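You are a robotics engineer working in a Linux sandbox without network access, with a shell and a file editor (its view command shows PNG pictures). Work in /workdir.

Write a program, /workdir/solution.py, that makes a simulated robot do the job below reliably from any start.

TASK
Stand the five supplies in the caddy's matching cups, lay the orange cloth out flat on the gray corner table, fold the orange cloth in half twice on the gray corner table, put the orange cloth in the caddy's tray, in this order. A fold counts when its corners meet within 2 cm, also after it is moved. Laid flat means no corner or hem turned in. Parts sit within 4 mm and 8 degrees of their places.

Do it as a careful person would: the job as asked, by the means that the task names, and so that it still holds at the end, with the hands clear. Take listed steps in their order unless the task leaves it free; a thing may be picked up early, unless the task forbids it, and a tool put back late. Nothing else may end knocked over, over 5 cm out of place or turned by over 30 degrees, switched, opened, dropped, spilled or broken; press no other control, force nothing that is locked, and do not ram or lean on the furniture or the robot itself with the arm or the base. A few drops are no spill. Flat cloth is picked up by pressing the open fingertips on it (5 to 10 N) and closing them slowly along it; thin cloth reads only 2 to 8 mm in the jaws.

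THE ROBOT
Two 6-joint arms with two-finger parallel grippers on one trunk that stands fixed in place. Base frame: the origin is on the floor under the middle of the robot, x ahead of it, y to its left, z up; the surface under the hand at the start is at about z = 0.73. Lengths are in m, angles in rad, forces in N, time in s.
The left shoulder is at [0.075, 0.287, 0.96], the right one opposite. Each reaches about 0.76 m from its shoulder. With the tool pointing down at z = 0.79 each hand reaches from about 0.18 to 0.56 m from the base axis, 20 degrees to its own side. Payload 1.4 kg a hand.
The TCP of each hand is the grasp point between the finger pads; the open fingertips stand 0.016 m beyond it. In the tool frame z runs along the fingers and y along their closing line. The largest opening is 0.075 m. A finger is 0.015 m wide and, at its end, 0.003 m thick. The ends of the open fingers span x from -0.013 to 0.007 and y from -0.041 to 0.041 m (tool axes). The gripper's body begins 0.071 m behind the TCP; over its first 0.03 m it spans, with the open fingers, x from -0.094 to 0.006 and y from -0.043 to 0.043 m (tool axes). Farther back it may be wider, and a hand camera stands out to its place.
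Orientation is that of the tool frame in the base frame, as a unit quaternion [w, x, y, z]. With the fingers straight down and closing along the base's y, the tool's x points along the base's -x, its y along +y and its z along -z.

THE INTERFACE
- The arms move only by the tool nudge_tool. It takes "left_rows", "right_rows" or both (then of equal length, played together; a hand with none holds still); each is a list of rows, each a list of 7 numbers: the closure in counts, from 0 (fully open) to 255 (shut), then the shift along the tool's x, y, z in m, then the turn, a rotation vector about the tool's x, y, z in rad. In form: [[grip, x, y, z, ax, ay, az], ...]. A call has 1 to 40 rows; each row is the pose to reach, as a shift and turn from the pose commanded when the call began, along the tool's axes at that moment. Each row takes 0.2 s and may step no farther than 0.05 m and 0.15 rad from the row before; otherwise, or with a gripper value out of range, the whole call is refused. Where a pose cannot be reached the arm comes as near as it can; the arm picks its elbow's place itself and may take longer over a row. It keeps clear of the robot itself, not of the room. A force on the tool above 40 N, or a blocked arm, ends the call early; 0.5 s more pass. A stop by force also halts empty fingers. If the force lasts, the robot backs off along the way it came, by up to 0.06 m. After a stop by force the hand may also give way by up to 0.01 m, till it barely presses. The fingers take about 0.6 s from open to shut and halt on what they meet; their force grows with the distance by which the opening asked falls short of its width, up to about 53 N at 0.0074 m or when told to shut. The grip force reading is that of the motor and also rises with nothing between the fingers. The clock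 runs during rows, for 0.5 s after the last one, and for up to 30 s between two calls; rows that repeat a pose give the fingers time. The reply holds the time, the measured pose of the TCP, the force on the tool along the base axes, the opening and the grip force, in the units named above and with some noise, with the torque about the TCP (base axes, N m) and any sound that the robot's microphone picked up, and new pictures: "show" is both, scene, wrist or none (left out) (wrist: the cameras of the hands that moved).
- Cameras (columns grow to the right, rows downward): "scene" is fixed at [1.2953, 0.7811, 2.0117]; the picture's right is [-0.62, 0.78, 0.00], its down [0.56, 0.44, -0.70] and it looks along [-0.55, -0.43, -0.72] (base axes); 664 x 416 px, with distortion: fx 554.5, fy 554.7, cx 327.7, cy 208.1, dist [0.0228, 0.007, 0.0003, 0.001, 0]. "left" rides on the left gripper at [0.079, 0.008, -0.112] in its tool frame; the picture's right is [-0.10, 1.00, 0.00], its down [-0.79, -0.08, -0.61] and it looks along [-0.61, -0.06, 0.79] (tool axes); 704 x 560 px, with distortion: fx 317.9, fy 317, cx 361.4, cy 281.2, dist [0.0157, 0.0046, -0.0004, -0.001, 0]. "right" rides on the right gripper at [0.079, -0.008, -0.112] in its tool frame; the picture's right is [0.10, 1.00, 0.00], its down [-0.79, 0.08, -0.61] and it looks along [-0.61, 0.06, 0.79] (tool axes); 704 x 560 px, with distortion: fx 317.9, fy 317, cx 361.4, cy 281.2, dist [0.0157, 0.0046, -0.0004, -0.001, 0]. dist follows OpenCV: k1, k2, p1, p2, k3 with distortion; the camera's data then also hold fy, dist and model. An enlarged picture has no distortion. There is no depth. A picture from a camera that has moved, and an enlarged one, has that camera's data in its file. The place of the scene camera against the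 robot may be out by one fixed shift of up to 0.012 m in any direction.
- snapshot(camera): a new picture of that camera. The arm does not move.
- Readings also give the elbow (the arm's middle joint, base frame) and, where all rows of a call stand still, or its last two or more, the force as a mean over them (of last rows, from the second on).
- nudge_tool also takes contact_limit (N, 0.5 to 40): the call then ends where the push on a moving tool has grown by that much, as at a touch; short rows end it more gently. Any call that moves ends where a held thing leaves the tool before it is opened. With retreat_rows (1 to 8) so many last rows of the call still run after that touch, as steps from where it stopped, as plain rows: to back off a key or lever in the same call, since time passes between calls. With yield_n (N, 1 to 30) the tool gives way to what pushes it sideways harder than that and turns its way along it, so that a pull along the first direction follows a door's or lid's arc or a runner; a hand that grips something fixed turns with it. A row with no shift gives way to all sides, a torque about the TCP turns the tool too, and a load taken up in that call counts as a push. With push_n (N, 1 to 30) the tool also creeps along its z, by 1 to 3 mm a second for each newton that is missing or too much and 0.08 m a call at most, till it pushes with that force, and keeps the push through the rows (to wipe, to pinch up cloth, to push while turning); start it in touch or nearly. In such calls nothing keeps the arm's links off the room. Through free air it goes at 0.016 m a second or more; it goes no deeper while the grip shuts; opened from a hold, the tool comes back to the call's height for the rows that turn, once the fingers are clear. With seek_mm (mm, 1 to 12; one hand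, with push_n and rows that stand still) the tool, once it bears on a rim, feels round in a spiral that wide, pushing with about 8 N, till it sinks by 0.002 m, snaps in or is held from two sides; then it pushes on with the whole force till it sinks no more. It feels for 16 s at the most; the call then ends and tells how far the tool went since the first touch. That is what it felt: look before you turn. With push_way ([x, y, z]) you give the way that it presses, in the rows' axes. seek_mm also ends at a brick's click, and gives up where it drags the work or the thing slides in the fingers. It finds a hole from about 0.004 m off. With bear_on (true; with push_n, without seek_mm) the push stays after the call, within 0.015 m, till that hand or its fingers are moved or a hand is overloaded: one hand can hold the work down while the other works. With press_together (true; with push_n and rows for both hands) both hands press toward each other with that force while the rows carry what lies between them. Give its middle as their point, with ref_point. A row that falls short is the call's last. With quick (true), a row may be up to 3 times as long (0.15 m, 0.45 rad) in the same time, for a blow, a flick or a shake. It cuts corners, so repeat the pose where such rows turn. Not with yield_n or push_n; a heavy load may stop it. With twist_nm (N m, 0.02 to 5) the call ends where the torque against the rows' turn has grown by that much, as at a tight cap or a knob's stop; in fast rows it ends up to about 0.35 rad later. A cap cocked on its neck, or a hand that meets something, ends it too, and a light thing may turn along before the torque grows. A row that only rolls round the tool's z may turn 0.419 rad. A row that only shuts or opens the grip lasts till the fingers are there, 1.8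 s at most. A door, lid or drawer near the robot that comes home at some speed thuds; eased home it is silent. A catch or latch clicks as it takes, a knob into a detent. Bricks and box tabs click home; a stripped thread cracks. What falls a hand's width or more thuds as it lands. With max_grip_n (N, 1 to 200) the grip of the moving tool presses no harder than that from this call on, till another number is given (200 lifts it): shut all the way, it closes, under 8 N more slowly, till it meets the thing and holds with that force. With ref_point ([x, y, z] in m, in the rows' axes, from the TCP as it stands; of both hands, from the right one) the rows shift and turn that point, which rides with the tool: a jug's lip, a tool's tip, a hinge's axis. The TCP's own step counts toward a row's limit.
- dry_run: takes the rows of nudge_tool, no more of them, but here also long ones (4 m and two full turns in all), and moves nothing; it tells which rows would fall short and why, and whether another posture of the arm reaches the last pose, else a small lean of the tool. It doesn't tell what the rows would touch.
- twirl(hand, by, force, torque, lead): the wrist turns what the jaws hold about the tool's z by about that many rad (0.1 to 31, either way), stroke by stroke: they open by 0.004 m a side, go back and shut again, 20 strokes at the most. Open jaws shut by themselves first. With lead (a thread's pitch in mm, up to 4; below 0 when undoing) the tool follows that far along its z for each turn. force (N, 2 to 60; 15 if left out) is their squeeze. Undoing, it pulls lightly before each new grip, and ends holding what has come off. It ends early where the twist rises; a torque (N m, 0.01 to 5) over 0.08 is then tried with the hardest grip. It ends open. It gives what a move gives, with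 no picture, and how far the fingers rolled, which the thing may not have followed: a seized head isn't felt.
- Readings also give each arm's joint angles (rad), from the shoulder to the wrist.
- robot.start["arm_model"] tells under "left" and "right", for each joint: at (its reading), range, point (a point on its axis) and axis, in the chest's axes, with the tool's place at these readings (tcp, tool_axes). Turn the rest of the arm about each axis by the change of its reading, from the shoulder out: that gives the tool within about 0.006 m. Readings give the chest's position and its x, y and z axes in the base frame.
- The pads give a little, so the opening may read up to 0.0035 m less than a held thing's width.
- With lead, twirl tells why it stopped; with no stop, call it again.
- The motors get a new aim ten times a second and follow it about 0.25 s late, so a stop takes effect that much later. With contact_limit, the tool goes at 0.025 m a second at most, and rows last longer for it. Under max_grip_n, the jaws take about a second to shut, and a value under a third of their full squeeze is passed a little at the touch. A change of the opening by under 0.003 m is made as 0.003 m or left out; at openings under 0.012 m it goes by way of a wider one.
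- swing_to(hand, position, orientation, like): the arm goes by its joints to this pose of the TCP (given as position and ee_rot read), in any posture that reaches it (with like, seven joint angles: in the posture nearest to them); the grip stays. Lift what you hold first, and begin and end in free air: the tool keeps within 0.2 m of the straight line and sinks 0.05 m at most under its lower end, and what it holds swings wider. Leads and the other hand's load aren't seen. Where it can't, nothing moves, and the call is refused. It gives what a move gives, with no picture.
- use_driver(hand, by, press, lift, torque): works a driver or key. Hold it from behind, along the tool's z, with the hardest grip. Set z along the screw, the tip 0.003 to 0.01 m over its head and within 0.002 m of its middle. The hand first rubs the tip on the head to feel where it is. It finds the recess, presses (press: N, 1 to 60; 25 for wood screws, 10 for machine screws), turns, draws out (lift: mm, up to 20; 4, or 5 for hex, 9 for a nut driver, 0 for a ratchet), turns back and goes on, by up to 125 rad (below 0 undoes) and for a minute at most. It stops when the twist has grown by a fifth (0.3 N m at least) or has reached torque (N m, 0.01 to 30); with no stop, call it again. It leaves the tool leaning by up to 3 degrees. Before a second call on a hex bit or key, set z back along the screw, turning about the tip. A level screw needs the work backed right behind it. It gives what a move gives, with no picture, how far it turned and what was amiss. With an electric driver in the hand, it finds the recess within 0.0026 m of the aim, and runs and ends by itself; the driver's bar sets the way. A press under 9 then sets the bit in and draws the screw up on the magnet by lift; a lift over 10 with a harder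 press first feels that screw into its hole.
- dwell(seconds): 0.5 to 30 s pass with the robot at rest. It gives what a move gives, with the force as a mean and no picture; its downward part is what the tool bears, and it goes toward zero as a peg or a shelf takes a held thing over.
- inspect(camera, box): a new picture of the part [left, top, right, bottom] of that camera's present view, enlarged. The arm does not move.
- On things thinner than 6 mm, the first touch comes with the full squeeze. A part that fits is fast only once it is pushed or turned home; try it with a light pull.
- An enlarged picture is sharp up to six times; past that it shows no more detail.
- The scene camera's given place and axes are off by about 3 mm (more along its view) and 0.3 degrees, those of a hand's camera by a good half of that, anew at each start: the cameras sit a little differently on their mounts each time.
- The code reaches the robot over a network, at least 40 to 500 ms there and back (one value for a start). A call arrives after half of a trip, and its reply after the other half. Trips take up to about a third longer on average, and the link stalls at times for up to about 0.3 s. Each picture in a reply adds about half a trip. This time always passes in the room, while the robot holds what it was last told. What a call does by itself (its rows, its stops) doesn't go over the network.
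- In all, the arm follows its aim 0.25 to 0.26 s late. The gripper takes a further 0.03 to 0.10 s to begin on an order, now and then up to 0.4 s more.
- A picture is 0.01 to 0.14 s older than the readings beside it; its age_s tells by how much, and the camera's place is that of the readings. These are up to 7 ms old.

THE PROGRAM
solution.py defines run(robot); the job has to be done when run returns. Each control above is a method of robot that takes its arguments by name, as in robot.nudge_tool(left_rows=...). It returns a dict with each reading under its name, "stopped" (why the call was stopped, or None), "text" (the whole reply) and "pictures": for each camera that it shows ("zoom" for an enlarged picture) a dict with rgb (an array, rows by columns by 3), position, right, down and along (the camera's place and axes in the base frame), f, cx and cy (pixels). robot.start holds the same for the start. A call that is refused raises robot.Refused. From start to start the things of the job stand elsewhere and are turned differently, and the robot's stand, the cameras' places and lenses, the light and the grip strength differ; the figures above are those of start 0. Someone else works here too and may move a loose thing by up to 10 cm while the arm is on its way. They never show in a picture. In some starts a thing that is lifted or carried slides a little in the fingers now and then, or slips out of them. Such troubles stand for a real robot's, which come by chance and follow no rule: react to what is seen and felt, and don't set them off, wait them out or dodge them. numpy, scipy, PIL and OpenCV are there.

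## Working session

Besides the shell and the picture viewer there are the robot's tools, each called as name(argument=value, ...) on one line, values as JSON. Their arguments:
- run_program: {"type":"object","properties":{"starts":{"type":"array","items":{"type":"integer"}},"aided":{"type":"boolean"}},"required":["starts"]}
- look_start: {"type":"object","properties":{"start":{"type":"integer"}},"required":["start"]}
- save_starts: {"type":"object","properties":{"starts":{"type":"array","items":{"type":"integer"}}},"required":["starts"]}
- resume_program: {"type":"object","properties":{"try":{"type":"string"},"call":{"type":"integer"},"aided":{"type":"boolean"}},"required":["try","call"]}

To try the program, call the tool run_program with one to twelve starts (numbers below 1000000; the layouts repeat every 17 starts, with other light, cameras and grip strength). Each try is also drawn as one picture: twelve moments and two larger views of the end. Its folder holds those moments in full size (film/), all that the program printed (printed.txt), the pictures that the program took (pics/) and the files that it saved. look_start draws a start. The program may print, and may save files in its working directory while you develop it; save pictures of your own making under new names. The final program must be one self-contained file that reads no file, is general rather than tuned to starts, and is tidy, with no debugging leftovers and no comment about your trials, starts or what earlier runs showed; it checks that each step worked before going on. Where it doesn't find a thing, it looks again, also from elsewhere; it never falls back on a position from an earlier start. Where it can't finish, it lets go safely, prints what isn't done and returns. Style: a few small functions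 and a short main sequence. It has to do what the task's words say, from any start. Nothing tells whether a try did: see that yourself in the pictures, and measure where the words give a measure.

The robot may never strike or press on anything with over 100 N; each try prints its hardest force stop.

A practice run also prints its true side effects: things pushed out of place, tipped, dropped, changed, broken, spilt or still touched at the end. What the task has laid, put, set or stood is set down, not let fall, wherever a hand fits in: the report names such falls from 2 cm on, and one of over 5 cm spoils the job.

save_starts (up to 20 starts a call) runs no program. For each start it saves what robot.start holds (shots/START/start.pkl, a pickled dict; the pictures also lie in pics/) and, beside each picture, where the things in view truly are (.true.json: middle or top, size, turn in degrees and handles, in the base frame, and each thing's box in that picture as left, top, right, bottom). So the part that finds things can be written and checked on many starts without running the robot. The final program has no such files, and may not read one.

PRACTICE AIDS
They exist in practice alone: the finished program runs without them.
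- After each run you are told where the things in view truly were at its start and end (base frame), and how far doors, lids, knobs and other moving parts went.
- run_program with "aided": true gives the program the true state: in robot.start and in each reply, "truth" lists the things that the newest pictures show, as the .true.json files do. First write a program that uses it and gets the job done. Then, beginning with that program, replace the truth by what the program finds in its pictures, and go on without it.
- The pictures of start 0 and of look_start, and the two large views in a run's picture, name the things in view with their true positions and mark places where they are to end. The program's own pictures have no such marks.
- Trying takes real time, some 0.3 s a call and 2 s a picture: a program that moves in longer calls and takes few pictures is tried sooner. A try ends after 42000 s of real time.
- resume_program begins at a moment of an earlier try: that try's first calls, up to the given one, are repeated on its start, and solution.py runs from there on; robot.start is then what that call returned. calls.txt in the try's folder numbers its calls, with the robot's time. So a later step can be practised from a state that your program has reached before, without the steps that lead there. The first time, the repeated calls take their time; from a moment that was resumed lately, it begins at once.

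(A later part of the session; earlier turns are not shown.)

run_program(starts=[0,18,36,54,72,90,108,126,144,162,180,198], aided=true)

```text
start 0: the program ran to its end; ended at 412 s after 279 calls; force stops 0; side effects: none; picture: runs/038_start0/film.png
truly, at the start (base frame, m): green caddy middle [0.383, -0.144, 0.742], turned -97.0 degrees; alcohol bottle middle [0.412, -0.538, 0.748], turned -1.0 degrees; glue stick middle [0.354, -0.466, 0.778], turned -104.0 degrees; grease jar middle [0.279, -0.436, 0.758], turned -84.0 degrees; needle tube middle [0.349, -0.388, 0.773], turned -84.0 degrees; oil bottle middle [0.42, -0.341, 0.771], turned -84.0 degrees; orange cloth middle [0.554, 0.382, 0.731], its own corners [[0.41, 0.551, 0.731], [0.387, 0.249, 0.731], [0.689, 0.22, 0.731], [0.709, 0.519, 0.714]], 100% lying open; gray corner table top [0.456, -0.085, 0.73], turned -90.0 degrees; caddy's tray top [0.348, -0.14, 0.734], turned -97.0 degrees; supplies board middle [0.349, -0.388, 0.736], turned -84.0 degrees; teal t-shirt middle [0.529, -0.59, 0.772], its own corners (two of the hem, then the upper outer ends) [[0.434, -0.6, 0.732], [0.55, -0.577, 0.731], [0.434, -0.664, 0.74], [0.452, -0.527, 0.733]], the middle of its top edge [0.613, -0.642, 0.74], 11% lying open
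truly, at the end (base frame, m): green caddy middle [0.383, -0.144, 0.742], turned -97.0 degrees; alcohol bottle middle [0.412, -0.538, 0.748], turned -1.0 degrees; glue stick middle [0.354, -0.466, 0.778], turned -104.0 degrees; grease jar middle [0.279, -0.436, 0.758], turned -84.0 degrees; needle tube middle [0.349, -0.388, 0.773], turned -84.0 degrees; oil bottle middle [0.42, -0.341, 0.771], turned -84.0 degrees; orange cloth middle [0.354, -0.14, 0.739], its own corners [[0.286, -0.057, 0.737], [0.299, -0.06, 0.735], [0.299, -0.056, 0.736], [0.298, -0.056, 0.738]], 27% lying open; gray corner table top [0.456, -0.085, 0.73], turned -90.0 degrees; caddy's tray top [0.348, -0.14, 0.734], turned -97.0 degrees; supplies board middle [0.349, -0.388, 0.736], turned -84.0 degrees; teal t-shirt middle [0.529, -0.59, 0.772], its own corners (two of the hem, then the upper outer ends) [[0.434, -0.6, 0.732], [0.55, -0.577, 0.731], [0.434, -0.664, 0.74], [0.452, -0.527, 0.733]], the middle of its top edge [0.613, -0.642, 0.74], 11% lying open
Done.

start 18: the program ran to its end; ended at 408 s after 246 calls; force stops 0; side effects: none; picture: runs/038_start18/film.png
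truly, at the start (base frame, m): green caddy middle [0.437, -0.204, 0.742], turned -76.0 degrees; alcohol bottle middle [0.362, -0.483, 0.783], turned -87.0 degrees; glue stick middle [0.363, -0.407, 0.778], turned -93.0 degrees; grease jar middle [0.413, -0.549, 0.756], turned -146.0 degrees; needle tube middle [0.436, -0.451, 0.773], turned -93.0 degrees; oil bottle middle [0.513, -0.415, 0.771], turned -93.0 degrees; orange cloth middle [0.563, 0.342, 0.731], its own corners [[0.365, 0.441, 0.731], [0.461, 0.155, 0.731], [0.751, 0.246, 0.731], [0.655, 0.532, 0.733]], 100% lying open; gray corner table top [0.526, -0.156, 0.73], turned -90.0 degrees; caddy's tray top [0.403, -0.212, 0.734], turned -76.0 degrees; supplies board middle [0.436, -0.451, 0.736], turned -93.0 degrees; teal t-shirt middle [0.6, -0.661, 0.772], its own corners (two of the hem, then the upper outer ends) [[0.504, -0.671, 0.732], [0.621, -0.648, 0.731], [0.505, -0.735, 0.74], [0.523, -0.597, 0.733]], the middle of its top edge [0.683, -0.713, 0.74], 11% lying open
truly, at the end (base frame, m): green caddy middle [0.437, -0.204, 0.742], turned -76.0 degrees; alcohol bottle middle [0.362, -0.483, 0.783], turned -87.0 degrees; glue stick middle [0.363, -0.407, 0.778], turned -93.0 degrees; grease jar middle [0.413, -0.549, 0.756], turned -146.0 degrees; needle tube middle [0.436, -0.451, 0.773], turned -93.0 degrees; oil bottle middle [0.513, -0.415, 0.771], turned -93.0 degrees; orange cloth middle [0.411, -0.218, 0.74], its own corners [[0.32, -0.17, 0.744], [0.329, -0.16, 0.735], [0.327, -0.155, 0.736], [0.334, -0.157, 0.738]], 28% lying open; gray corner table top [0.526, -0.156, 0.73], turned -90.0 degrees; caddy's tray top [0.403, -0.212, 0.734], turned -76.0 degrees; supplies board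 middle [0.436, -0.451, 0.736], turned -93.0 degrees
Done.

start 36: the program ran to its end; ended at 367 s after 249 calls; force stops 0; side effects: none; picture: runs/038_start36/film.png
truly, at the start (base frame, m): green caddy middle [0.367, -0.24, 0.742], turned -72.0 degrees; alcohol bottle middle [0.32, -0.617, 0.783], turned 25.0 degrees; glue stick middle [0.296, -0.568, 0.778], turned 34.0 degrees; grease jar middle [0.224, -0.615, 0.756], turned 144.0 degrees; needle tube middle [0.34, -0.543, 0.773], turned -102.0 degrees; oil bottle middle [0.422, -0.52, 0.771], turned -102.0 degrees; orange cloth middle [0.479, 0.28, 0.731], its own corners [[0.323, 0.438, 0.731], [0.322, 0.136, 0.731], [0.626, 0.129, 0.731], [0.626, 0.431, 0.733]], 100% lying open; gray corner table top [0.456, -0.226, 0.73], turned -90.0 degrees; caddy's tray top [0.333, -0.251, 0.734], turned -72.0 degrees; supplies board middle [0.34, -0.543, 0.736], turned -102.0 degrees
truly, at the end (base frame, m): green caddy middle [0.367, -0.24, 0.742], turned -72.0 degrees; alcohol bottle middle [0.32, -0.617, 0.783], turned 25.0 degrees; glue stick middle [0.296, -0.568, 0.778], turned 34.0 degrees; grease jar middle [0.224, -0.615, 0.756], turned 144.0 degrees; needle tube middle [0.34, -0.543, 0.773], turned -102.0 degrees; oil bottle middle [0.422, -0.52, 0.771], turned -102.0 degrees; orange cloth middle [0.34, -0.252, 0.739], its own corners [[0.248, -0.202, 0.738], [0.257, -0.2, 0.735], [0.254, -0.196, 0.736], [0.257, -0.196, 0.738]], 27% lying open; gray corner table top [0.456, -0.226, 0.73], turned -90.0 degrees; caddy's tray top [0.333, -0.251, 0.734], turned -72.0 degrees; supplies board middle [0.34, -0.543, 0.736], turned -102.0 degrees
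Done.

start 54: the program ran to its end; ended at 372 s after 247 calls; force stops 0; side effects: none; picture: runs/038_start54/film.png
truly, at the start (base frame, m): green caddy middle [0.33, -0.234, 0.742], turned -78.0 degrees; alcohol bottle middle [0.491, -0.486, 0.748], turned -91.0 degrees; glue stick middle [0.31, -0.553, 0.778], turned -151.0 degrees; grease jar middle [0.21, -0.584, 0.756], turned 16.0 degrees; needle tube middle [0.299, -0.495, 0.773], turned -94.0 degrees; oil bottle middle [0.336, -0.634, 0.74], turned -4.0 degrees; orange cloth middle [0.435, 0.264, 0.731], its own corners [[0.356, 0.471, 0.731], [0.233, 0.195, 0.731], [0.508, 0.066, 0.731], [0.63, 0.342, 0.733]], 100% lying open; gray corner table top [0.42, -0.191, 0.73], turned -90.0 degrees; caddy's tray top [0.296, -0.241, 0.734], turned -78.0 degrees; supplies board middle [0.299, -0.495, 0.736], turned -94.0 degrees; teal t-shirt middle [0.493, -0.696, 0.772], its own corners (two of the hem, then the upper outer ends) [[0.398, -0.706, 0.732], [0.515, -0.683, 0.731], [0.399, -0.77, 0.74], [0.417, -0.633, 0.733]], the middle of its top edge [0.577, -0.749, 0.74], 11% lying open
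truly, at the end (base frame, m): green caddy middle [0.33, -0.234, 0.742], turned -78.0 degrees; alcohol bottle middle [0.491, -0.486, 0.748], turned -91.0 degrees; glue stick middle [0.31, -0.553, 0.778], turned -151.0 degrees; grease jar middle [0.21, -0.584, 0.756], turned 16.0 degrees; needle tube middle [0.299, -0.495, 0.773], turned -94.0 degrees; oil bottle middle [0.336, -0.634, 0.74], turned -4.0 degrees; orange cloth middle [0.297, -0.243, 0.739], its own corners [[0.206, -0.202, 0.738], [0.219, -0.182, 0.735], [0.217, -0.174, 0.737], [0.215, -0.193, 0.737]], 29% lying open; gray corner table top [0.42, -0.191, 0.73], turned -90.0 degrees; caddy's tray top [0.296, -0.241, 0.734], turned -78.0 degrees; supplies board middle [0.299, -0.495, 0.736], turned -94.0 degrees; teal t-shirt middle [0.493, -0.696, 0.772], its own corners (two of the hem, then the upper outer ends) [[0.398, -0.706, 0.732], [0.515, -0.683, 0.731], [0.399, -0.77, 0.74], [0.417, -0.633, 0.733]], the middle of its top edge [0.577, -0.749, 0.74], 11% lying open
Done.

start 72: the program ran to its end; ended at 433 s after 233 calls; force stops 0; side effects: none; picture: runs/038_start72/film.png
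truly, at the start (base frame, m): green caddy middle [0.433, -0.077, 0.742], turned -71.0 degrees; alcohol bottle middle [0.362, -0.584, 0.748], turned 0.0 degrees; glue stick middle [0.442, -0.556, 0.743], turned -178.0 degrees; grease jar middle [0.257, -0.513, 0.758], turned 166.0 degrees; needle tube middle [0.36, -0.433, 0.773], turned -87.0 degrees; oil bottle middle [0.433, -0.389, 0.771], turned -87.0 degrees; orange cloth middle [0.574, 0.335, 0.731], its own corners [[0.425, 0.499, 0.731], [0.411, 0.197, 0.731], [0.714, 0.177, 0.731], [0.728, 0.479, 0.733]], 100% lying open; gray corner table top [0.491, -0.12, 0.73], turned -90.0 degrees; caddy's tray top [0.4, -0.088, 0.734], turned -71.0 degrees; supplies board middle [0.361, -0.433, 0.736], turned -87.0 degrees
truly, at the end (base frame, m): green caddy middle [0.433, -0.077, 0.742], turned -71.0 degrees; alcohol bottle middle [0.362, -0.584, 0.748], turned 0.0 degrees; glue stick middle [0.442, -0.556, 0.743], turned -178.0 degrees; grease jar middle [0.257, -0.513, 0.758], turned 166.0 degrees; needle tube middle [0.36, -0.433, 0.773], turned -87.0 degrees; oil bottle middle [0.433, -0.389, 0.771], turned -87.0 degrees; orange cloth middle [0.406, -0.089, 0.738], its own corners [[0.315, -0.052, 0.738], [0.321, -0.023, 0.735], [0.32, -0.02, 0.737], [0.326, -0.044, 0.738]], 30% lying open; gray corner table top [0.491, -0.12, 0.73], turned -90.0 degrees; caddy's tray top [0.4, -0.088, 0.734], turned -71.0 degrees; supplies board middle [0.361, -0.433, 0.736], turned -87.0 degrees; teal t-shirt middle [0.564, -0.625, 0.772], its own corners (two of the hem, then the upper outer ends) [[0.469, -0.635, 0.732], [0.586, -0.613, 0.731], [0.47, -0.7, 0.74], [0.488, -0.562, 0.733]], the middle of its top edge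 [0.648, -0.678, 0.74], 11% lying open
Done.

start 90: the program ran to its end; ended at 385 s after 248 calls; force stops 0; side effects: none; picture: runs/038_start90/film.png
truly, at the start (base frame, m): green caddy middle [0.367, -0.172, 0.742], turned -87.0 degrees; alcohol bottle middle [0.51, -0.393, 0.748], turned -82.0 degrees; glue stick middle [0.253, -0.408, 0.778], turned -87.0 degrees; grease jar middle [0.258, -0.488, 0.758], turned -87.0 degrees; needle tube middle [0.33, -0.444, 0.773], turned -87.0 degrees; oil bottle middle [0.318, -0.507, 0.771], turned 61.0 degrees; orange cloth middle [0.467, 0.307, 0.731], its own corners [[0.262, 0.392, 0.731], [0.379, 0.113, 0.731], [0.661, 0.224, 0.731], [0.545, 0.503, 0.733]], 100% lying open; gray corner table top [0.456, -0.156, 0.73], turned -90.0 degrees; caddy's tray top [0.332, -0.174, 0.734], turned -87.0 degrees; supplies board middle [0.33, -0.444, 0.736], turned -87.0 degrees; teal t-shirt middle [0.529, -0.661, 0.772], its own corners (two of the hem, then the upper outer ends) [[0.434, -0.671, 0.732], [0.55, -0.648, 0.731], [0.434, -0.735, 0.74], [0.452, -0.597, 0.733]], the middle of its top edge [0.613, -0.713, 0.74], 11% lying open
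truly, at the end (base frame, m): green caddy middle [0.367, -0.172, 0.742], turned -87.0 degrees; alcohol bottle middle [0.51, -0.393, 0.748], turned -82.0 degrees; glue stick middle [0.253, -0.408, 0.778], turned -87.0 degrees; grease jar middle [0.258, -0.488, 0.758], turned -87.0 degrees; needle tube middle [0.33, -0.444, 0.773], turned -87.0 degrees; oil bottle middle [0.318, -0.507, 0.771], turned 61.0 degrees; orange cloth middle [0.339, -0.169, 0.739], its own corners [[0.258, -0.113, 0.736], [0.264, -0.097, 0.735], [0.262, -0.094, 0.737], [0.274, -0.104, 0.738]], 28% lying open; gray corner table top [0.456, -0.156, 0.73], turned -90.0 degrees; caddy's tray top [0.332, -0.174, 0.734], turned -87.0 degrees; supplies board middle [0.33, -0.444, 0.736], turned -87.0 degrees; teal t-shirt middle [0.529, -0.661, 0.772], its own corners (two of the hem, then the upper outer ends) [[0.434, -0.671, 0.732], [0.55, -0.648, 0.731], [0.434, -0.735, 0.74], [0.452, -0.597, 0.733]], the middle of its top edge [0.613, -0.713, 0.74], 11% lying open
Done.

start 108: the program ran to its end; ended at 371 s after 254 calls; force stops 0; side effects: none; picture: runs/038_start108/film.png
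truly, at the start (base frame, m): green caddy middle [0.414, -0.076, 0.742], turned -111.0 degrees; alcohol bottle middle [0.546, -0.496, 0.748], turned 86.0 degrees; glue stick middle [0.226, -0.506, 0.772], turned -94.0 degrees; grease jar middle [0.313, -0.508, 0.757], turned 144.0 degrees; needle tube middle [0.361, -0.42, 0.773], turned -90.0 degrees; oil bottle middle [0.436, -0.38, 0.771], turned -90.0 degrees; orange cloth middle [0.576, 0.319, 0.731], its own corners [[0.451, 0.501, 0.731], [0.396, 0.204, 0.731], [0.694, 0.144, 0.731], [0.748, 0.441, 0.733]], 100% lying open; gray corner table top [0.491, -0.12, 0.73], turned -90.0 degrees; caddy's tray top [0.381, -0.064, 0.734], turned -111.0 degrees; supplies board middle [0.361, -0.42, 0.736], turned -90.0 degrees; teal t-shirt middle [0.564, -0.625, 0.772], its own corners (two of the hem, then the upper outer ends) [[0.469, -0.635, 0.732], [0.586, -0.613, 0.731], [0.47, -0.7, 0.74], [0.488, -0.562, 0.733]], the middle of its top edge [0.648, -0.678, 0.74], 11% lying open
truly, at the end (base frame, m): green caddy middle [0.414, -0.076, 0.742], turned -111.0 degrees; alcohol bottle middle [0.546, -0.496, 0.748], turned 86.0 degrees; glue stick middle [0.226, -0.506, 0.772], turned -94.0 degrees; grease jar middle [0.313, -0.508, 0.757], turned 144.0 degrees; needle tube middle [0.361, -0.42, 0.773], turned -90.0 degrees; oil bottle middle [0.436, -0.38, 0.771], turned -90.0 degrees; orange cloth middle [0.376, -0.067, 0.739], its own corners [[0.321, 0.025, 0.737], [0.337, 0.024, 0.735], [0.338, 0.027, 0.737], [0.335, 0.023, 0.738]], 28% lying open; gray corner table top [0.491, -0.12, 0.73], turned -90.0 degrees; caddy's tray top [0.381, -0.064, 0.734], turned -111.0 degrees; supplies board middle [0.361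, -0.42, 0.736], turned -90.0 degrees; teal t-shirt middle [0.564, -0.625, 0.772], its own corners (two of the hem, then the upper outer ends) [[0.469, -0.635, 0.732], [0.586, -0.613, 0.731], [0.47, -0.7, 0.74], [0.488, -0.562, 0.733]], the middle of its top edge [0.648, -0.678, 0.74], 11% lying open
Done.

start 126: the program ran to its end; ended at 457 s after 248 calls; force stops 0; side effects: none; picture: runs/038_start126/film.png
truly, at the start (base frame, m): green caddy middle [0.366, -0.118, 0.742], turned -70.0 degrees; alcohol bottle middle [0.396, -0.557, 0.777], turned -10.0 degrees; glue stick middle [0.458, -0.519, 0.778], turned -8.0 degrees; grease jar middle [0.238, -0.557, 0.752], turned 30.0 degrees; needle tube middle [0.364, -0.444, 0.773], turned -102.0 degrees; oil bottle middle [0.344, -0.509, 0.771], turned -2.0 degrees; orange cloth middle [0.465, 0.316, 0.731], its own corners [[0.301, 0.465, 0.731], [0.315, 0.163, 0.731], [0.619, 0.172, 0.731], [0.604, 0.474, 0.733]], 100% lying open; gray corner table top [0.456, -0.156, 0.73], turned -90.0 degrees; caddy's tray top [0.333, -0.13, 0.734], turned -70.0 degrees; supplies board middle [0.364, -0.444, 0.736], turned -102.0 degrees
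truly, at the end (base frame, m): green caddy middle [0.366, -0.118, 0.742], turned -70.0 degrees; alcohol bottle middle [0.396, -0.557, 0.777], turned -10.0 degrees; glue stick middle [0.458, -0.519, 0.778], turned -8.0 degrees; grease jar middle [0.238, -0.557, 0.752], turned 30.0 degrees; needle tube middle [0.364, -0.444, 0.773], turned -102.0 degrees; oil bottle middle [0.344, -0.509, 0.771], turned -2.0 degrees; orange cloth middle [0.336, -0.135, 0.739], its own corners [[0.239, -0.11, 0.736], [0.241, -0.091, 0.735], [0.239, -0.089, 0.737], [0.252, -0.099, 0.738]], 28% lying open; gray corner table top [0.456, -0.156, 0.73], turned -90.0 degrees; caddy's tray top [0.333, -0.13, 0.734], turned -70.0 degrees; supplies board middle [0.364, -0.444, 0.736], turned -102.0 degrees; teal t-shirt middle [0.529, -0.661, 0.772], its own corners (two of the hem, then the upper outer ends) [[0.434, -0.671, 0.732], [0.55, -0.648, 0.731], [0.434, -0.735, 0.74], [0.452, -0.597, 0.733]], the middle of its top edge [0.613, -0.713, 0.74], 11% lying open
Done.

start 144: the program ran to its end; ended at 371 s after 252 calls; force stops 0; side effects: none; picture: runs/038_start144/film.png
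truly, at the start (base frame, m): green caddy middle [0.349, -0.195, 0.742], turned -96.0 degrees; alcohol bottle middle [0.386, -0.565, 0.783], turned 32.0 degrees; glue stick middle [0.22, -0.447, 0.778], turned -90.0 degrees; grease jar middle [0.182, -0.56, 0.758], turned 28.0 degrees; needle tube middle [0.295, -0.487, 0.773], turned -90.0 degrees; oil bottle middle [0.295, -0.611, 0.74], turned 4.0 degrees; orange cloth middle [0.526, 0.305, 0.73], its own corners [[0.389, 0.48, 0.731], [0.354, 0.179, 0.731], [0.655, 0.138, 0.731], [0.662, 0.41, 0.674]], 100% lying open; gray corner table top [0.42, -0.191, 0.73], turned -90.0 degrees; caddy's tray top [0.315, -0.191, 0.734], turned -96.0 degrees; supplies board middle [0.295, -0.487, 0.736], turned -90.0 degrees; teal t-shirt middle [0.493, -0.696, 0.772], its own corners (two of the hem, then the upper outer ends) [[0.398, -0.706, 0.732], [0.515, -0.683, 0.731], [0.399, -0.77, 0.74], [0.417, -0.633, 0.733]], the middle of its top edge [0.577, -0.749, 0.74], 11% lying open
truly, at the end (base frame, m): green caddy middle [0.349, -0.195, 0.742], turned -96.0 degrees; alcohol bottle middle [0.386, -0.565, 0.783], turned 32.0 degrees; glue stick middle [0.22, -0.447, 0.778], turned -90.0 degrees; grease jar middle [0.182, -0.56, 0.758], turned 28.0 degrees; needle tube middle [0.295, -0.487, 0.773], turned -90.0 degrees; oil bottle middle [0.295, -0.611, 0.74], turned 4.0 degrees; orange cloth middle [0.311, -0.2, 0.739], its own corners [[0.238, -0.128, 0.737], [0.244, -0.124, 0.735], [0.246, -0.115, 0.736], [0.253, -0.123, 0.738]], 28% lying open; gray corner table top [0.42, -0.191, 0.73], turned -90.0 degrees; caddy's tray top [0.315, -0.191, 0.734], turned -96.0 degrees; supplies board middle [0.295, -0.487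, 0.736], turned -90.0 degrees; teal t-shirt middle [0.493, -0.696, 0.772], its own corners (two of the hem, then the upper outer ends) [[0.398, -0.706, 0.732], [0.515, -0.683, 0.731], [0.399, -0.77, 0.74], [0.417, -0.633, 0.733]], the middle of its top edge [0.577, -0.749, 0.74], 11% lying open
Done.

start 162: the program ran to its end; ended at 418 s after 252 calls; force stops 0; side effects: none; picture: runs/038_start162/film.png
truly, at the start (base frame, m): green caddy middle [0.37, -0.129, 0.742], turned -68.0 degrees; alcohol bottle middle [0.528, -0.44, 0.748], turned -96.0 degrees; glue stick middle [0.202, -0.548, 0.772], turned -51.0 degrees; grease jar middle [0.289, -0.539, 0.756], turned -14.0 degrees; needle tube middle [0.337, -0.444, 0.773], turned -87.0 degrees; oil bottle middle [0.419, -0.56, 0.765], turned -41.0 degrees; orange cloth middle [0.549, 0.335, 0.73], its own corners [[0.386, 0.485, 0.731], [0.4, 0.183, 0.731], [0.704, 0.192, 0.731], [0.672, 0.476, 0.689]], 100% lying open; gray corner table top [0.456, -0.156, 0.73], turned -90.0 degrees; caddy's tray top [0.337, -0.143, 0.734], turned -68.0 degrees; supplies board middle [0.337, -0.444, 0.736], turned -87.0 degrees; teal t-shirt middle [0.529, -0.661, 0.772], its own corners (two of the hem, then the upper outer ends) [[0.434, -0.671, 0.732], [0.55, -0.648, 0.731], [0.434, -0.735, 0.74], [0.452, -0.597, 0.733]], the middle of its top edge [0.613, -0.713, 0.74], 11% lying open
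truly, at the end (base frame, m): green caddy middle [0.37, -0.129, 0.742], turned -68.0 degrees; alcohol bottle middle [0.528, -0.44, 0.748], turned -96.0 degrees; glue stick middle [0.202, -0.548, 0.772], turned -51.0 degrees; grease jar middle [0.289, -0.539, 0.756], turned -14.0 degrees; needle tube middle [0.337, -0.444, 0.773], turned -87.0 degrees; oil bottle middle [0.419, -0.56, 0.765], turned -41.0 degrees; orange cloth middle [0.338, -0.145, 0.739], its own corners [[0.232, -0.128, 0.735], [0.244, -0.118, 0.735], [0.241, -0.116, 0.736], [0.244, -0.116, 0.738]], 27% lying open; gray corner table top [0.456, -0.156, 0.73], turned -90.0 degrees; caddy's tray top [0.337, -0.143, 0.734], turned -68.0 degrees; supplies board middle [0.337, -0.444, 0.736], turned -87.0 degrees; teal t-shirt middle [0.529, -0.661, 0.772], its own corners (two of the hem, then the upper outer ends) [[0.434, -0.671, 0.732], [0.55, -0.648, 0.731], [0.434, -0.735, 0.74], [0.452, -0.597, 0.733]], the middle of its top edge [0.613, -0.713, 0.74], 11% lying open
Done.

start 180: the program ran to its end; ended at 420 s after 251 calls; force stops 0; side effects: none; picture: runs/038_start180/film.png
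truly, at the start (base frame, m): green caddy middle [0.381, -0.235, 0.742], turned -94.0 degrees; alcohol bottle middle [0.399, -0.608, 0.748], turned 179.0 degrees; glue stick middle [0.19, -0.554, 0.772], turned 122.0 degrees; grease jar middle [0.282, -0.534, 0.758], turned 28.0 degrees; needle tube middle [0.325, -0.455, 0.773], turned -90.0 degrees; oil bottle middle [0.452, -0.471, 0.765], turned 20.0 degrees; orange cloth middle [0.47, 0.351, 0.731], its own corners [[0.298, 0.491, 0.731], [0.33, 0.19, 0.731], [0.633, 0.217, 0.731], [0.6, 0.517, 0.733]], 100% lying open; gray corner table top [0.456, -0.156, 0.73], turned -90.0 degrees; caddy's tray top [0.346, -0.233, 0.734], turned -94.0 degrees; supplies board middle [0.325, -0.455, 0.736], turned -90.0 degrees; teal t-shirt middle [0.529, -0.661, 0.772], its own corners (two of the hem, then the upper outer ends) [[0.434, -0.671, 0.732], [0.55, -0.648, 0.731], [0.434, -0.735, 0.74], [0.452, -0.597, 0.733]], the middle of its top edge [0.613, -0.713, 0.74], 11% lying open
truly, at the end (base frame, m): green caddy middle [0.381, -0.235, 0.742], turned -94.0 degrees; alcohol bottle middle [0.399, -0.608, 0.748], turned 179.0 degrees; glue stick middle [0.19, -0.554, 0.772], turned 122.0 degrees; grease jar middle [0.282, -0.534, 0.758], turned 28.0 degrees; needle tube middle [0.325, -0.455, 0.773], turned -90.0 degrees; oil bottle middle [0.452, -0.471, 0.765], turned 20.0 degrees; orange cloth middle [0.349, -0.231, 0.739], its own corners [[0.275, -0.162, 0.738], [0.291, -0.142, 0.735], [0.291, -0.141, 0.737], [0.29, -0.16, 0.738]], 29% lying open; gray corner table top [0.456, -0.156, 0.73], turned -90.0 degrees; caddy's tray top [0.346, -0.233, 0.734], turned -94.0 degrees; supplies board middle [0.325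, -0.455, 0.736], turned -90.0 degrees; teal t-shirt middle [0.529, -0.661, 0.772], its own corners (two of the hem, then the upper outer ends) [[0.434, -0.671, 0.732], [0.55, -0.648, 0.731], [0.434, -0.735, 0.74], [0.452, -0.597, 0.733]], the middle of its top edge [0.613, -0.713, 0.74], 11% lying open
Done.

start 198: the program ran to its end; ended at 372 s after 246 calls; force stops 0; side effects: none; picture: runs/038_start198/film.png
truly, at the start (base frame, m): green caddy middle [0.324, -0.187, 0.742], turned -94.0 degrees; alcohol bottle middle [0.369, -0.512, 0.783], turned -86.0 degrees; glue stick middle [0.241, -0.617, 0.743], turned 4.0 degrees; grease jar middle [0.341, -0.571, 0.756], turned -36.0 degrees; needle tube middle [0.292, -0.477, 0.773], turned -86.0 degrees; oil bottle middle [0.428, -0.473, 0.765], turned 171.0 degrees; orange cloth middle [0.436, 0.296, 0.731], its own corners [[0.289, 0.461, 0.731], [0.272, 0.16, 0.731], [0.575, 0.137, 0.731], [0.591, 0.439, 0.733]], 100% lying open; gray corner table top [0.42, -0.191, 0.73], turned -90.0 degrees; caddy's tray top [0.289, -0.185, 0.734], turned -94.0 degrees; supplies board middle [0.292, -0.477, 0.736], turned -86.0 degrees; teal t-shirt middle [0.493, -0.696, 0.772], its own corners (two of the hem, then the upper outer ends) [[0.398, -0.706, 0.732], [0.515, -0.683, 0.731], [0.399, -0.77, 0.74], [0.417, -0.633, 0.733]], the middle of its top edge [0.577, -0.749, 0.74], 11% lying open
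truly, at the end (base frame, m): green caddy middle [0.324, -0.187, 0.742], turned -94.0 degrees; alcohol bottle middle [0.369, -0.512, 0.783], turned -86.0 degrees; glue stick middle [0.241, -0.617, 0.743], turned 4.0 degrees; grease jar middle [0.341, -0.571, 0.756], turned -36.0 degrees; needle tube middle [0.292, -0.477, 0.773], turned -86.0 degrees; oil bottle middle [0.428, -0.473, 0.765], turned 171.0 degrees; orange cloth middle [0.289, -0.19, 0.739], its own corners [[0.209, -0.126, 0.736], [0.23, -0.107, 0.735], [0.228, -0.103, 0.737], [0.224, -0.119, 0.737]], 29% lying open; gray corner table top [0.42, -0.191, 0.73], turned -90.0 degrees; caddy's tray top [0.289, -0.185, 0.734], turned -94.0 degrees; supplies board middle [0.292, -0.477, 0.736], turned -86.0 degrees; teal t-shirt middle [0.493, -0.696, 0.772], its own corners (two of the hem, then the upper outer ends) [[0.398, -0.706, 0.732], [0.515, -0.683, 0.731], [0.399, -0.77, 0.74], [0.417, -0.633, 0.733]], the middle of its top edge [0.577, -0.749, 0.74], 11% lying open
Done.
```

```bash
cd /workdir && for k in 0 18 36 54 72 90 108 126 144 162 180 198; do echo "== $k"; grep -E "scoop|fold2|turned|tray|^ *[0-9.]* *in |FAILED|MOVE|SET FREE|gap|clamped" runs/038_start$k/log.txt | cut -c1-190; done
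```

```text
== 0
117 MOVE l fell short
231   gap 20
243  scoop 2.3 tip [-2,-3,18] moved [[-1,-32],[-6,3],[-6,4],[-2,-32]] 
266  clamped [2.3,2.5] yaw 1 flap [34,25] span [-10,-101,23] A [[-14,20,21],[-19,29,19]] l11 l6
297 fold2 =11/10 [[2,-2,4],[-3,7,4],[-2,-3,1],[3,-2,2]] top 34
321 turned =12/12 [[3,1,4],[-9,0,4],[3,-2,1],[4,2,2]] top 34
366   gap 18
378  scoop 3.8 tip [-5,-7,17] moved [[9,-27],[9,-26],[9,-26],[9,-27]] r6
395 in =12/12 [[2,0,8],[-9,0,7],[3,-3,5],[3,1,6]] top 47
402 tray =13/13 [[3,1,8],[-10,0,7],[4,-3,5],[4,1,6]] top 35
408 OK put_in_tray
== 18
226   gap 19
239  scoop 2.4 tip [0,-8,14] moved [[-4,-30],[-1,2],[-2,2],[-4,-31]] 
266  clamped [2.4,2.4] yaw 4 flap [32,21] span [-9,-105,23] A [[-16,11,19],[-26,14,13]] l6 l6
300 fold2 =12/10 [[3,-6,4],[4,2,9],[-6,1,1],[-1,4,2]] top 31
327 turned =12/10 [[6,1,4],[-1,4,8],[-2,-6,1],[-3,0,2]] top 31
358   gap 38
371  scoop 8.1 tip [-3,-10,10] moved [[8,-54],[10,-52],[9,-53],[9,-52]] 
388 in =20/19 [[7,4,8],[-8,-10,13],[2,1,5],[-1,6,6]] top 53
396 tray =20/19 [[7,4,8],[-8,-10,14],[2,1,5],[-1,6,6]] top 34
404 OK put_in_tray
== 36
202   gap 31
215  scoop 2.6 tip [2,-11,16] moved [[-1,-60],[-12,3],[-13,4],[-2,-60]] 
239  clamped [2.6,2.6] yaw 14 flap [33,23] span [-10,-88,22] A [[0,27,19],[-9,33,13]] l6 l6 l11
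270 fold2 =9/8 [[1,-1,4],[1,5,5],[-3,-3,1],[1,0,2]] top 29
295 turned =11/10 [[1,1,4],[-6,1,4],[4,-3,1],[2,1,2]] top 29
322   gap 31
333  scoop 8.8 tip [-5,-12,9] moved [[7,-45],[9,-44],[9,-44],[9,-45]] 
350 in =10/10 [[3,2,8],[-6,-3,8],[3,-2,5],[1,2,6]] top 46
357 tray =10/10 [[3,3,8],[-6,-4,8],[3,-2,5],[0,3,6]] top 30
364 OK put_in_tray
== 54
208   gap 29
220  scoop 2.5 tip [0,-3,17] moved [[-2,-38],[-7,2],[-6,4],[-3,-38]] 
243  clamped [2.5,2.5] yaw 6 flap [33,20] span [-10,-104,26] A [[-15,15,19],[-20,21,22]] l6
276 fold2 =12/12 [[-4,-1,4],[-4,5,5],[-1,-3,1],[8,-1,2]] top 36
300 turned =15/15 [[-1,-4,4],[-8,-1,5],[4,-1,1],[6,6,2]] top 35
327   gap 29
338  scoop 9.0 tip [0,-7,11] moved [[9,-37],[11,-35],[11,-34],[10,-35]] 
356 in =30/30 [[1,-6,7],[-8,-14,8],[5,6,5],[3,14,7]] top 38
362 tray =30/30 [[1,-5,7],[-8,-14,8],[5,6,5],[3,14,7]] top 36
369 OK put_in_tray
== 72
246   gap 23
260  scoop 2.3 tip [-1,-7,15] moved [[4,-27],[1,3],[1,3],[4,-27]] 
291  clamped [2.3,2.6] yaw 2 flap [31,21] span [-10,-103,25] A [[-16,26,17],[-19,35,17]] l11 l6
302 FAILED in turn_over the cloth is out of reach
302 SET FREE [2.3,2.6]
346 turned =28/28 [[1,-11,4],[-10,-11,5],[4,9,1],[5,13,2]] top 27
378   gap 18
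391  scoop 2.6 tip [-5,-8,15] moved [[7,-18],[7,-18],[7,-18],[7,-18]] r6
411 in =32/32 [[5,-9,8],[-5,-17,8],[0,12,5],[-1,15,7]] top 33
420 tray =32/32 [[6,-9,8],[-6,-17,8],[1,12,5],[-1,15,7]] top 26
428 OK put_in_tray
== 90
213   gap 14
224  scoop 2.5 tip [-1,-4,16] moved [[-1,-25],[-2,3],[-1,3],[-1,-25]] 
249  clamped [2.5,2.5] yaw 1 flap [32,22] span [-8,-113,24] A [[-15,13,17],[-17,25,16]] l17 l11
282 fold2 =14/14 [[1,-10,4],[-3,3,4],[0,3,1],[2,5,3]] top 24
308 turned =15/15 [[10,-3,4],[-6,-3,3],[-2,1,1],[-3,4,3]] top 23
337   gap 23
348  scoop 3.9 tip [-4,-10,12] moved [[9,-33],[11,-30],[11,-30],[11,-30]] 
367 in =19/19 [[10,-3,8],[-7,-11,6],[-1,5,5],[-3,8,7]] top 38
374 tray =19/19 [[10,-2,8],[-7,-11,6],[-1,5,5],[-3,8,7]] top 24
381 OK put_in_tray
== 108
207   gap 22
219  scoop 2.0 tip [-3,-10,14] moved [[2,-48],[-6,6],[-6,6],[2,-48]] 
244  clamped [2.0,2.4] yaw 1 flap [34,22] span [-7,-80,25] A [[-12,21,18],[-16,31,17]] l11 l6
275 fold2 =17/17 [[1,-3,4],[-4,11,3],[-2,-4,1],[5,-4,2]] top 29
299 turned =17/17 [[3,0,3],[-12,0,3],[5,-2,1],[5,4,2]] top 30
327   gap 22
339  scoop 8.5 tip [3,-9,20] moved [[9,-45],[8,-44],[9,-45],[8,-45]] r4
355 in =16/16 [[3,-2,8],[-12,1,7],[5,-2,5],[5,2,7]] top 43
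361 tray =17/17 [[2,-2,8],[-12,0,7],[4,-1,5],[5,2,7]] top 30
368 OK put_in_tray
== 126
251   gap 21
267  scoop 2.6 tip [0,-5,13] moved [[3,-31],[-2,4],[-1,4],[3,-31]] 
297  clamped [2.6,2.6] yaw 3 flap [33,23] span [-8,-102,19] A [[-15,14,16],[-18,26,13]] l11 l6
337 MOVE lr fell short
337 fold2 =14/14 [[-1,-10,4],[-4,3,4],[2,2,1],[4,4,3]] top 23
367 turned =15/15 [[9,-4,4],[-7,-3,3],[-1,3,1],[-2,6,3]] top 24
399   gap 28
414  scoop 3.5 tip [-6,-10,11] moved [[10,-35],[10,-34],[11,-34],[11,-34]] r6
435 in =21/21 [[9,-2,8],[-4,-13,6],[-2,6,5],[-4,8,7]] top 37
444 tray =21/21 [[9,-2,8],[-4,-13,6],[-2,6,5],[-4,8,7]] top 25
453 OK put_in_tray
== 144
205   gap 25
218  scoop 2.3 tip [0,-8,15] moved [[2,-39],[-2,4],[-1,5],[2,-39]] 
241  clamped [2.3,2.7] yaw 6 flap [33,21] span [-8,-95,24] A [[-8,18,15],[-11,28,14]] l6
273 fold2 =12/12 [[0,-8,4],[-2,5,3],[-1,2,1],[4,2,2]] top 25
298 turned =13/13 [[7,-2,4],[-6,-2,4],[-2,-1,1],[0,4,2]] top 25
326   gap 27
337  scoop 6.8 tip [-4,-13,11] moved [[8,-34],[8,-34],[7,-35],[7,-35]] 
355 in =16/16 [[8,-1,8],[-7,-6,7],[-1,-1,5],[1,8,6]] top 43
362 tray =15/15 [[8,-1,8],[-7,-6,7],[-1,-2,5],[1,7,6]] top 27
368 OK put_in_tray
== 162
230   gap 25
244  scoop 2.3 tip [1,-13,10] moved [[2,-46],[-3,6],[-3,6],[3,-46]] 
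272  clamped [2.3,2.8] yaw 4 flap [33,21] span [-7,-87,26] A [[-9,20,17],[-13,30,16]] l11 l6
306 fold2 =10/10 [[0,-4,4],[-2,6,4],[-1,-2,1],[2,-1,2]] top 24
334 turned =13/13 [[4,-1,4],[-9,0,4],[3,-1,1],[3,2,2]] top 24
366   gap 26
379  scoop 8.3 tip [-2,-10,12] moved [[8,-43],[8,-42],[8,-43],[9,-42]] r11
398 in =15/15 [[4,3,8],[-7,-8,5],[4,1,5],[1,3,6]] top 42
406 tray =17/16 [[4,3,8],[-8,-9,5],[4,2,5],[1,3,6]] top 31
413 OK put_in_tray
== 180
230   gap 18
243  scoop 2.4 tip [-1,-13,11] moved [[0,-36],[-5,2],[-6,3],[0,-36]] 
269  clamped [2.4,2.4] yaw 2 flap [33,20] span [-9,-91,23] A [[-11,14,17],[-12,26,16]] l11 l6
306 fold2 =13/13 [[0,-3,4],[-3,9,4],[0,-3,1],[5,-2,2]] top 30
333 turned =16/16 [[4,-2,4],[-12,0,4],[4,-1,1],[5,3,2]] top 30
366   gap 25
380  scoop 3.6 tip [-4,-11,12] moved [[9,-43],[10,-42],[10,-42],[9,-43]] 
400 in =26/26 [[3,-9,8],[-12,-11,8],[4,9,5],[4,10,7]] top 44
408 tray =26/26 [[3,-9,8],[-12,-11,8],[4,9,5],[4,10,7]] top 27
416 OK put_in_tray
== 198
209   gap 26
220  scoop 2.4 tip [-5,-9,9] moved [[0,-35],[-4,3],[-5,4],[0,-36]] 
244  clamped [2.4,2.4] yaw 8 flap [32,21] span [-11,-101,21] A [[-12,22,17],[-16,33,13]] l6
275 fold2 =11/11 [[1,-4,4],[-2,8,3],[-2,-4,1],[2,-1,2]] top 27
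300 turned =13/13 [[4,1,4],[-10,-1,3],[4,-3,1],[3,3,2]] top 27
327   gap 26
339  scoop 8.0 tip [-5,-7,10] moved [[11,-36],[11,-36],[12,-37],[11,-37]] 
355 in =29/29 [[1,-5,7],[-14,-12,6],[7,7,5],[5,11,7]] top 44
362 tray =29/29 [[1,-5,7],[-14,-12,6],[7,7,5],[5,11,7]] top 29
368 OK put_in_tray
```

```bash
cd /workdir && cat runs/038_start72/log.txt | cut -c1-220 | sed -n 1,60p; cat dev/sim2.py; cat src/c_plan.py
```

```text
64 see [324,316] a92 [584,336] -4 [0] 
88 see [313,309] a90 [402,254] -11 [0] 
88 OK lay_flat
115   pinched r [134,135] 2.8
131   pinched l [140,136] 1.4
131  took [2.1,2.3] [300,300]
142  laid [2.1,2.1] r4 r8 r12 r12 r8 l4
143  held [[0,6],[3,7]]
164 see [159,311] a45 [461,261] -0 [1] [[0,6],[3,7]]
164 OK fold_once
193 see [310,162] a46 [389,165] -4 [1] [[-5,1],[-6,3]]
217 see [309,163] a46 [541,289] -6 [1] [[-5,0],[-6,3]]
246   gap 23
260  scoop 2.3 tip [-1,-7,15] moved [[4,-27],[1,3],[1,3],[4,-27]] 
285  traced tip [417,312,9] -1 A [[-20,32,17],[-27,39,6]]
291  clamped [2.3,2.6] yaw 2 flap [31,21] span [-10,-103,25] A [[-16,26,17],[-19,35,17]] l11 l6
298   aim far [482,324] go [132,-3] h 98 T [[3,29,18],[-2,37,22]] ci [[1,0],[1,-1],[0,2],[2,-3],[1,1],[4,0],[0,1],[7,1],[3,-4],None,[3,-8],[2,-6]] [2.3,2.6] 
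302   aim far [483,324] go [31,0] h 53 T [[7,27,17],[6,36,22]] ci [[2,-6]] [2.3,2.6] r6
302 FAILED in turn_over the cloth is out of reach
302 SET FREE [2.3,2.6]
321 see [161,170] a25 [407,230] 1 [2] =27/27
321 OK fold_again
346 see [167,168] a26 [370,289] -13 [2] =28/28
346 turned =28/28 [[1,-11,4],[-10,-11,5],[4,9,1],[5,13,2]] top 27
378   gap 18
391  scoop 2.6 tip [-5,-8,15] moved [[7,-18],[7,-18],[7,-18],[7,-18]] r6
411 in =32/32 [[5,-9,8],[-5,-17,8],[0,12,5],[-1,15,7]] top 33
411    2.6 
420 tray =32/32 [[6,-9,8],[-6,-17,8],[1,12,5],[-1,15,7]] top 26
420  K [-85,-58,7]
428 OK put_in_tray
import sys; sys.path.insert(0,'/workdir/dev')
from sim import Sim
import os,numpy as np,importlib.util as I
from scipy.optimize import linprog
from scipy.spatial import ConvexHull
def depth(A,B):
    E=np.r_[ConvexHull(A).equations,ConvexHull(B).equations]; r=linprog([0,0,0,1],A_ub=np.c_[E[:,:3],-np.ones(len(E))],b_ub=-E[:,3],bounds=[(None,None)]*4); return 2*r.x[3]
def setup(k):
    os.makedirs(f'/tmp/sim_start{k}',exist_ok=True); os.chdir(f'/tmp/sim_start{k}'); os.system('rm -f *')
    sp=I.spec_from_file_location('sol','/workdir/solution.py'); M=I.module_from_spec(sp); sp.loader.exec_module(M); S=Sim(k,M); M.dump=lambda *a,**k:0; S.G=[]; Z=.732
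    def find(rig): g=S.T['green caddy']; rig.state[:3]=*g['centre'][:2],np.radians(g['yaw']); rig.set_fingers(rig.arms,0); M.park(rig,*rig.arms); S.rig=rig
    M.find_caddy=find; M.stand_supplies=M.skip_supplies; M.sight_caddy=lambda *a:True; M.Rig.press=lambda *a:None; M.truth=lambda:S.poly; M.cv2.imwrite=lambda *a:0
    def rect(mid,a,b,yaw=0): S.poly=M.level(mid,Z)+np.array([[-a,-b,0],[a,-b,0],[a,b,0],[-a,b,0]])/2@M.turn(yaw*M.UP).T
    sp=M.slide_path
    def path(rig,cloth,goal,yaw): r=sp(rig,cloth,goal,yaw); S.poly=M.level(goal,Z)+(S.poly-S.poly.mean(0))@M.turn((yaw-cloth.yaw)*M.UP).T; return r
    M.gap_before=lambda *a:.02; M.hem_ends=lambda v,e,o:e if v.arm.width<.01 else M._he(v,e,o); M.slide_path=path; A=M.around
    A(M.FirstFold,'lay',after=lambda r,s:rect(s.end+[.072,0,0],.15,.302))
    def scooped(r,jaw,nose,heading,depth,reach):
        S.poly-=(depth+.022)*M.way(heading)
    A(None,'scoop',after=scooped)
    A(M.SecondFold,'turn_over',lambda s:rect([.40,.245,0],.18,.155)); A(M.SecondFold,'let_go',after=lambda r,s:rect([.418,.24,0],.145,.16))
    A(M.Stowing,'let_go',lambda s:rect(s.rig.caddy[0]+s.rig.caddy[1]@M.TRAY,.16,.145,s.rig.state[2]))
    mv=M.Rig.move
    def m(rig,paths,*a,**kw):
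        r=mv(rig,paths,*a,**kw); a,b=[x.shapes() for x in rig.arms]
        if M.norm(rig.left.pose[0]-rig.right.pose[0])<.25: S.G.append((*min((round(1e3*depth(p,q)),i,j) for i,p in enumerate(a) for j,q in enumerate(b)),round(S.r["t"])))
        return r
    M.Rig.move=m; S.S=[]; pl=M.Rig.play
    def play(rig,tracks,*a,**kw):
        if all(s.done for s in rig.supplies):
            P=np.concatenate([s.surface(s.in_cup(rig.caddy)) for s in rig.supplies])
            for arm,track in tracks.items():
                room=M.Room(rig,arm.opening)
                for p,ax in track:
                    if M.norm(P-p).min()<.4:
                        loc=np.c_[(P-p)@ax,np.ones(len(P))].T; g=[(f@loc).max(0).min() for f in room.faces]; q=arm.solve((p,ax),margin=0); fa=1
                        if q is not None:
                            pts=arm.chain(q)[1]; fa=min(M.norm(P-x).min() for x in np.r_[np.linspace(pts[2],pts[3],8),np.linspace(pts[3],pts[4],4)])-.05
                        S.S.append((round(1e3*min(*g,fa)),int(np.argmin([*g,fa])),arm.side[0],round(S.r['t'])))
        return pl(rig,tracks,*a,**kw)
    M.Rig.play=play
    return M,S
if __name__=='__main__':
    for k in map(int,sys.argv[1:]):
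        M,S=setup(k); M.run(S); L=open('log.txt').read().split('\n')[:-1]
        print(k%17,round(S.r['t']),S.short[:2],[g for g in S.G if g[0]<8],[l for l in L if 'FAIL' in l or 'MOVE' in l],'slides',sum(' see ' in l for l in L),[l.split(']')[-1].strip() for l in L if 'laid' in l or 'scoop' in l],L[-4][4:],'supplies',sorted({x[3]:x for x in sorted(S.S)[::-1] if x[0]<25}.values())[:5],flush=True)
        if len(sys.argv)==2: print(*L,sep='\n')


# ---------------------------------------------------------------- planning the grips

def in_hand(pose, place):
    return np.r_[(place[:3] - pose[0]) @ pose[1], place[3:] @ pose[1]]


def in_room(pose, held):
    return np.r_[pose[0] + pose[1] @ held[:3], pose[1] @ held[3:]]


def holding(place, held, spin):
    """The hand's pose when a supply that sits at `held` in the tool frame is at `place`, spun so far about its axis."""
    axes = body_axes(place) @ turn(spin * UP) @ frame_of(held[3:], [0, 1, 0]).T
    return place[:3] - axes @ held[:3], axes


def holdings(place, held):
    """The ways to hold it there: all round if it stands, else from above."""
    if place[5] > .9:
        return [holding(place, held, spin) for spin in np.arange(24) * np.pi / 12]
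    return [min((holding(place, held, spin) for spin in (0, np.pi)), key=lambda pose: pose[1][2, 2])]


class Room:
    """What stands on the table, for a hand with the given opening to keep clear of."""

    def __init__(self, rig, opening, besides=None):
        (origin, axes), (x, y) = rig.caddy, PLATE
        corners = np.array([(-x, -y), (x, -y), (x, TRAY_END), (-x, TRAY_END), (-x, -y), (-x, CUP_ROW), (x, CUP_ROW)])
        walls = np.concatenate([np.linspace(corners[k], corners[k + 1], 30) for k in (0, 1, 2, 3, 5)])
        self.supplies = [s.surface(s.in_cup(rig.caddy) if s.done else s.place) for s in rig.supplies
                         if s is not besides and (s.done or s.place is not None)]
        self.points = np.concatenate([rig.soft, origin + np.c_[walls, np.full(len(walls), RIM - .004)] @ axes.T, *self.supplies])
        self.give = .02 * (np.arange(len(self.points)) < len(rig.soft))
        parts = hand_parts(opening)
        self.faces = [np.unique(ConvexHull(part).equations.round(5), axis=0) for part in parts]
        self.corners = np.concatenate(parts[2:])

    def gap(self, pose, floor=TABLE + .008):
        """The least gap between the hand and anything on the table, or the given floor."""
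        p, axes = pose
        near = norm(self.points - p) < .25
        local = np.c_[(self.points[near] - p) @ axes, np.ones(near.sum())].T
        gaps = [((faces @ local).max(0) + self.give[near]).min(initial=1) for faces in self.faces]
        return min(*gaps, p[2] + (self.corners @ axes[2]).min() - floor)


class Planner:
    """Chooses how the right hand takes one supply and where it sets it down, clear of everything else."""

    def __init__(self, rig, supply):
        self.rig, self.supply, self.opening = rig, supply, 2 * supply.radius + .016
        self.room, (origin, axes) = Room(rig, self.opening, supply), rig.caddy
        spots = origin + np.array([(0, -.035, 0), (-.04, -.045, 0), (.04, -.045, 0), (0, 0, 0), (0, -.07, 0)]) @ axes.T
        self.spots = [spot for spot in spots if all(norm((other - spot)[:, :2]).min() > .06 for other in self.room.supplies)]

    def cost(self, pose):
        p, axes = pose
        reach = [norm((point - self.rig.right.shoulder)[:2]) for point in (p, p - .2 * axes[:, 2])]
        if reach[1] > max(.44, reach[0] + .02):  # the wrist would swing out over unseen ground
            return np.inf
        roll = 1 - axes[:2, 0] @ unit((self.rig.right.shoulder - p)[:2])
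        return (max(0, .012 - self.room.gap(pose)) / .004) ** 2 + 6 * (1 + axes[2, 2]) + .3 * roll + 3 * apart((p, self.rig.right.pose[1]), pose)

    def cheapest(self, options, limit):
        """Of options that are tuples of poses, the cheapest one under the limit that the arm can reach."""
        arm = self.rig.right
        for cost, poses in sorted(((sum(map(self.cost, poses)), poses) for poses in options), key=lambda o: o[0]):
            if cost >= limit:
                break
            if all(arm.reaches(raised(pose, up)) for pose in poses for up in (.035, 0)):
                if all(self.rig.allows({arm: arm.route(pose, TRANSIT)}) for pose in poses):
                    return cost, poses[0]
        return np.inf, None

    def grips(self, place, angle, along):
        """Poses that grip the supply `along` its axis from its middle, with the fingers at this angle to it."""
        axis = np.array([-np.sin(angle), 0, -np.cos(angle)])
        return [raised(pose, .005 * (place[5] <= .9)) for pose in holdings(place, np.r_[-along * axis, axis])]

    def releases(self, goal, held):
        supply, floor = self.supply, TABLE + FLOOR
        if goal == 'cup':
            return [(pose,) for pose in holdings(supply.in_cup(self.rig.caddy), held)]
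        if goal == 'stand':
            return [(pose,) for spot in self.spots for pose in holdings(supply.resting(spot, z=floor), held)]
        places = [supply.resting(spot, heading, floor) for spot in self.spots for heading in np.arange(12) * np.pi / 6]
        return [(*holdings(place, held), *self.grips(place, -.8, supply.grip)) for place in places]

    def plan(self):
        """Cost, grip and goal: straight to the cup, else stood in the tray, else laid there the right way round."""
        supply, best = self.supply, (np.inf, None, None)
        if supply.place[5] > .9:
            upright = [(angle, supply.grip) for angle in (0, .15, .3, .45, -.2, .6, .75)]
            stages = ('cup', upright, 0), ('stand', upright, 10)
        else:
            across = [(side * np.pi / 2 + tilt, along) for tilt in (0, .25, -.25, .5) for side in (1, -1) for along in (0, .015, -.015)]
            stages = ('stand', [(angle, supply.grip) for angle in (-.8, -.72, -.88)], 0), ('lay', across, 8)
        for goal, choices, detour in stages:
            for angle, along in choices:
                limit = min(best[0], 60) - detour
                taking, grip = self.cheapest(zip(self.grips(supply.place, angle, along)), limit)
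                if grip:
                    leaving, release = self.cheapest(self.releases(goal, in_hand(grip, supply.place)), limit - taking)
                    if release:
                        best = taking + leaving + detour, grip, goal
        return best
```

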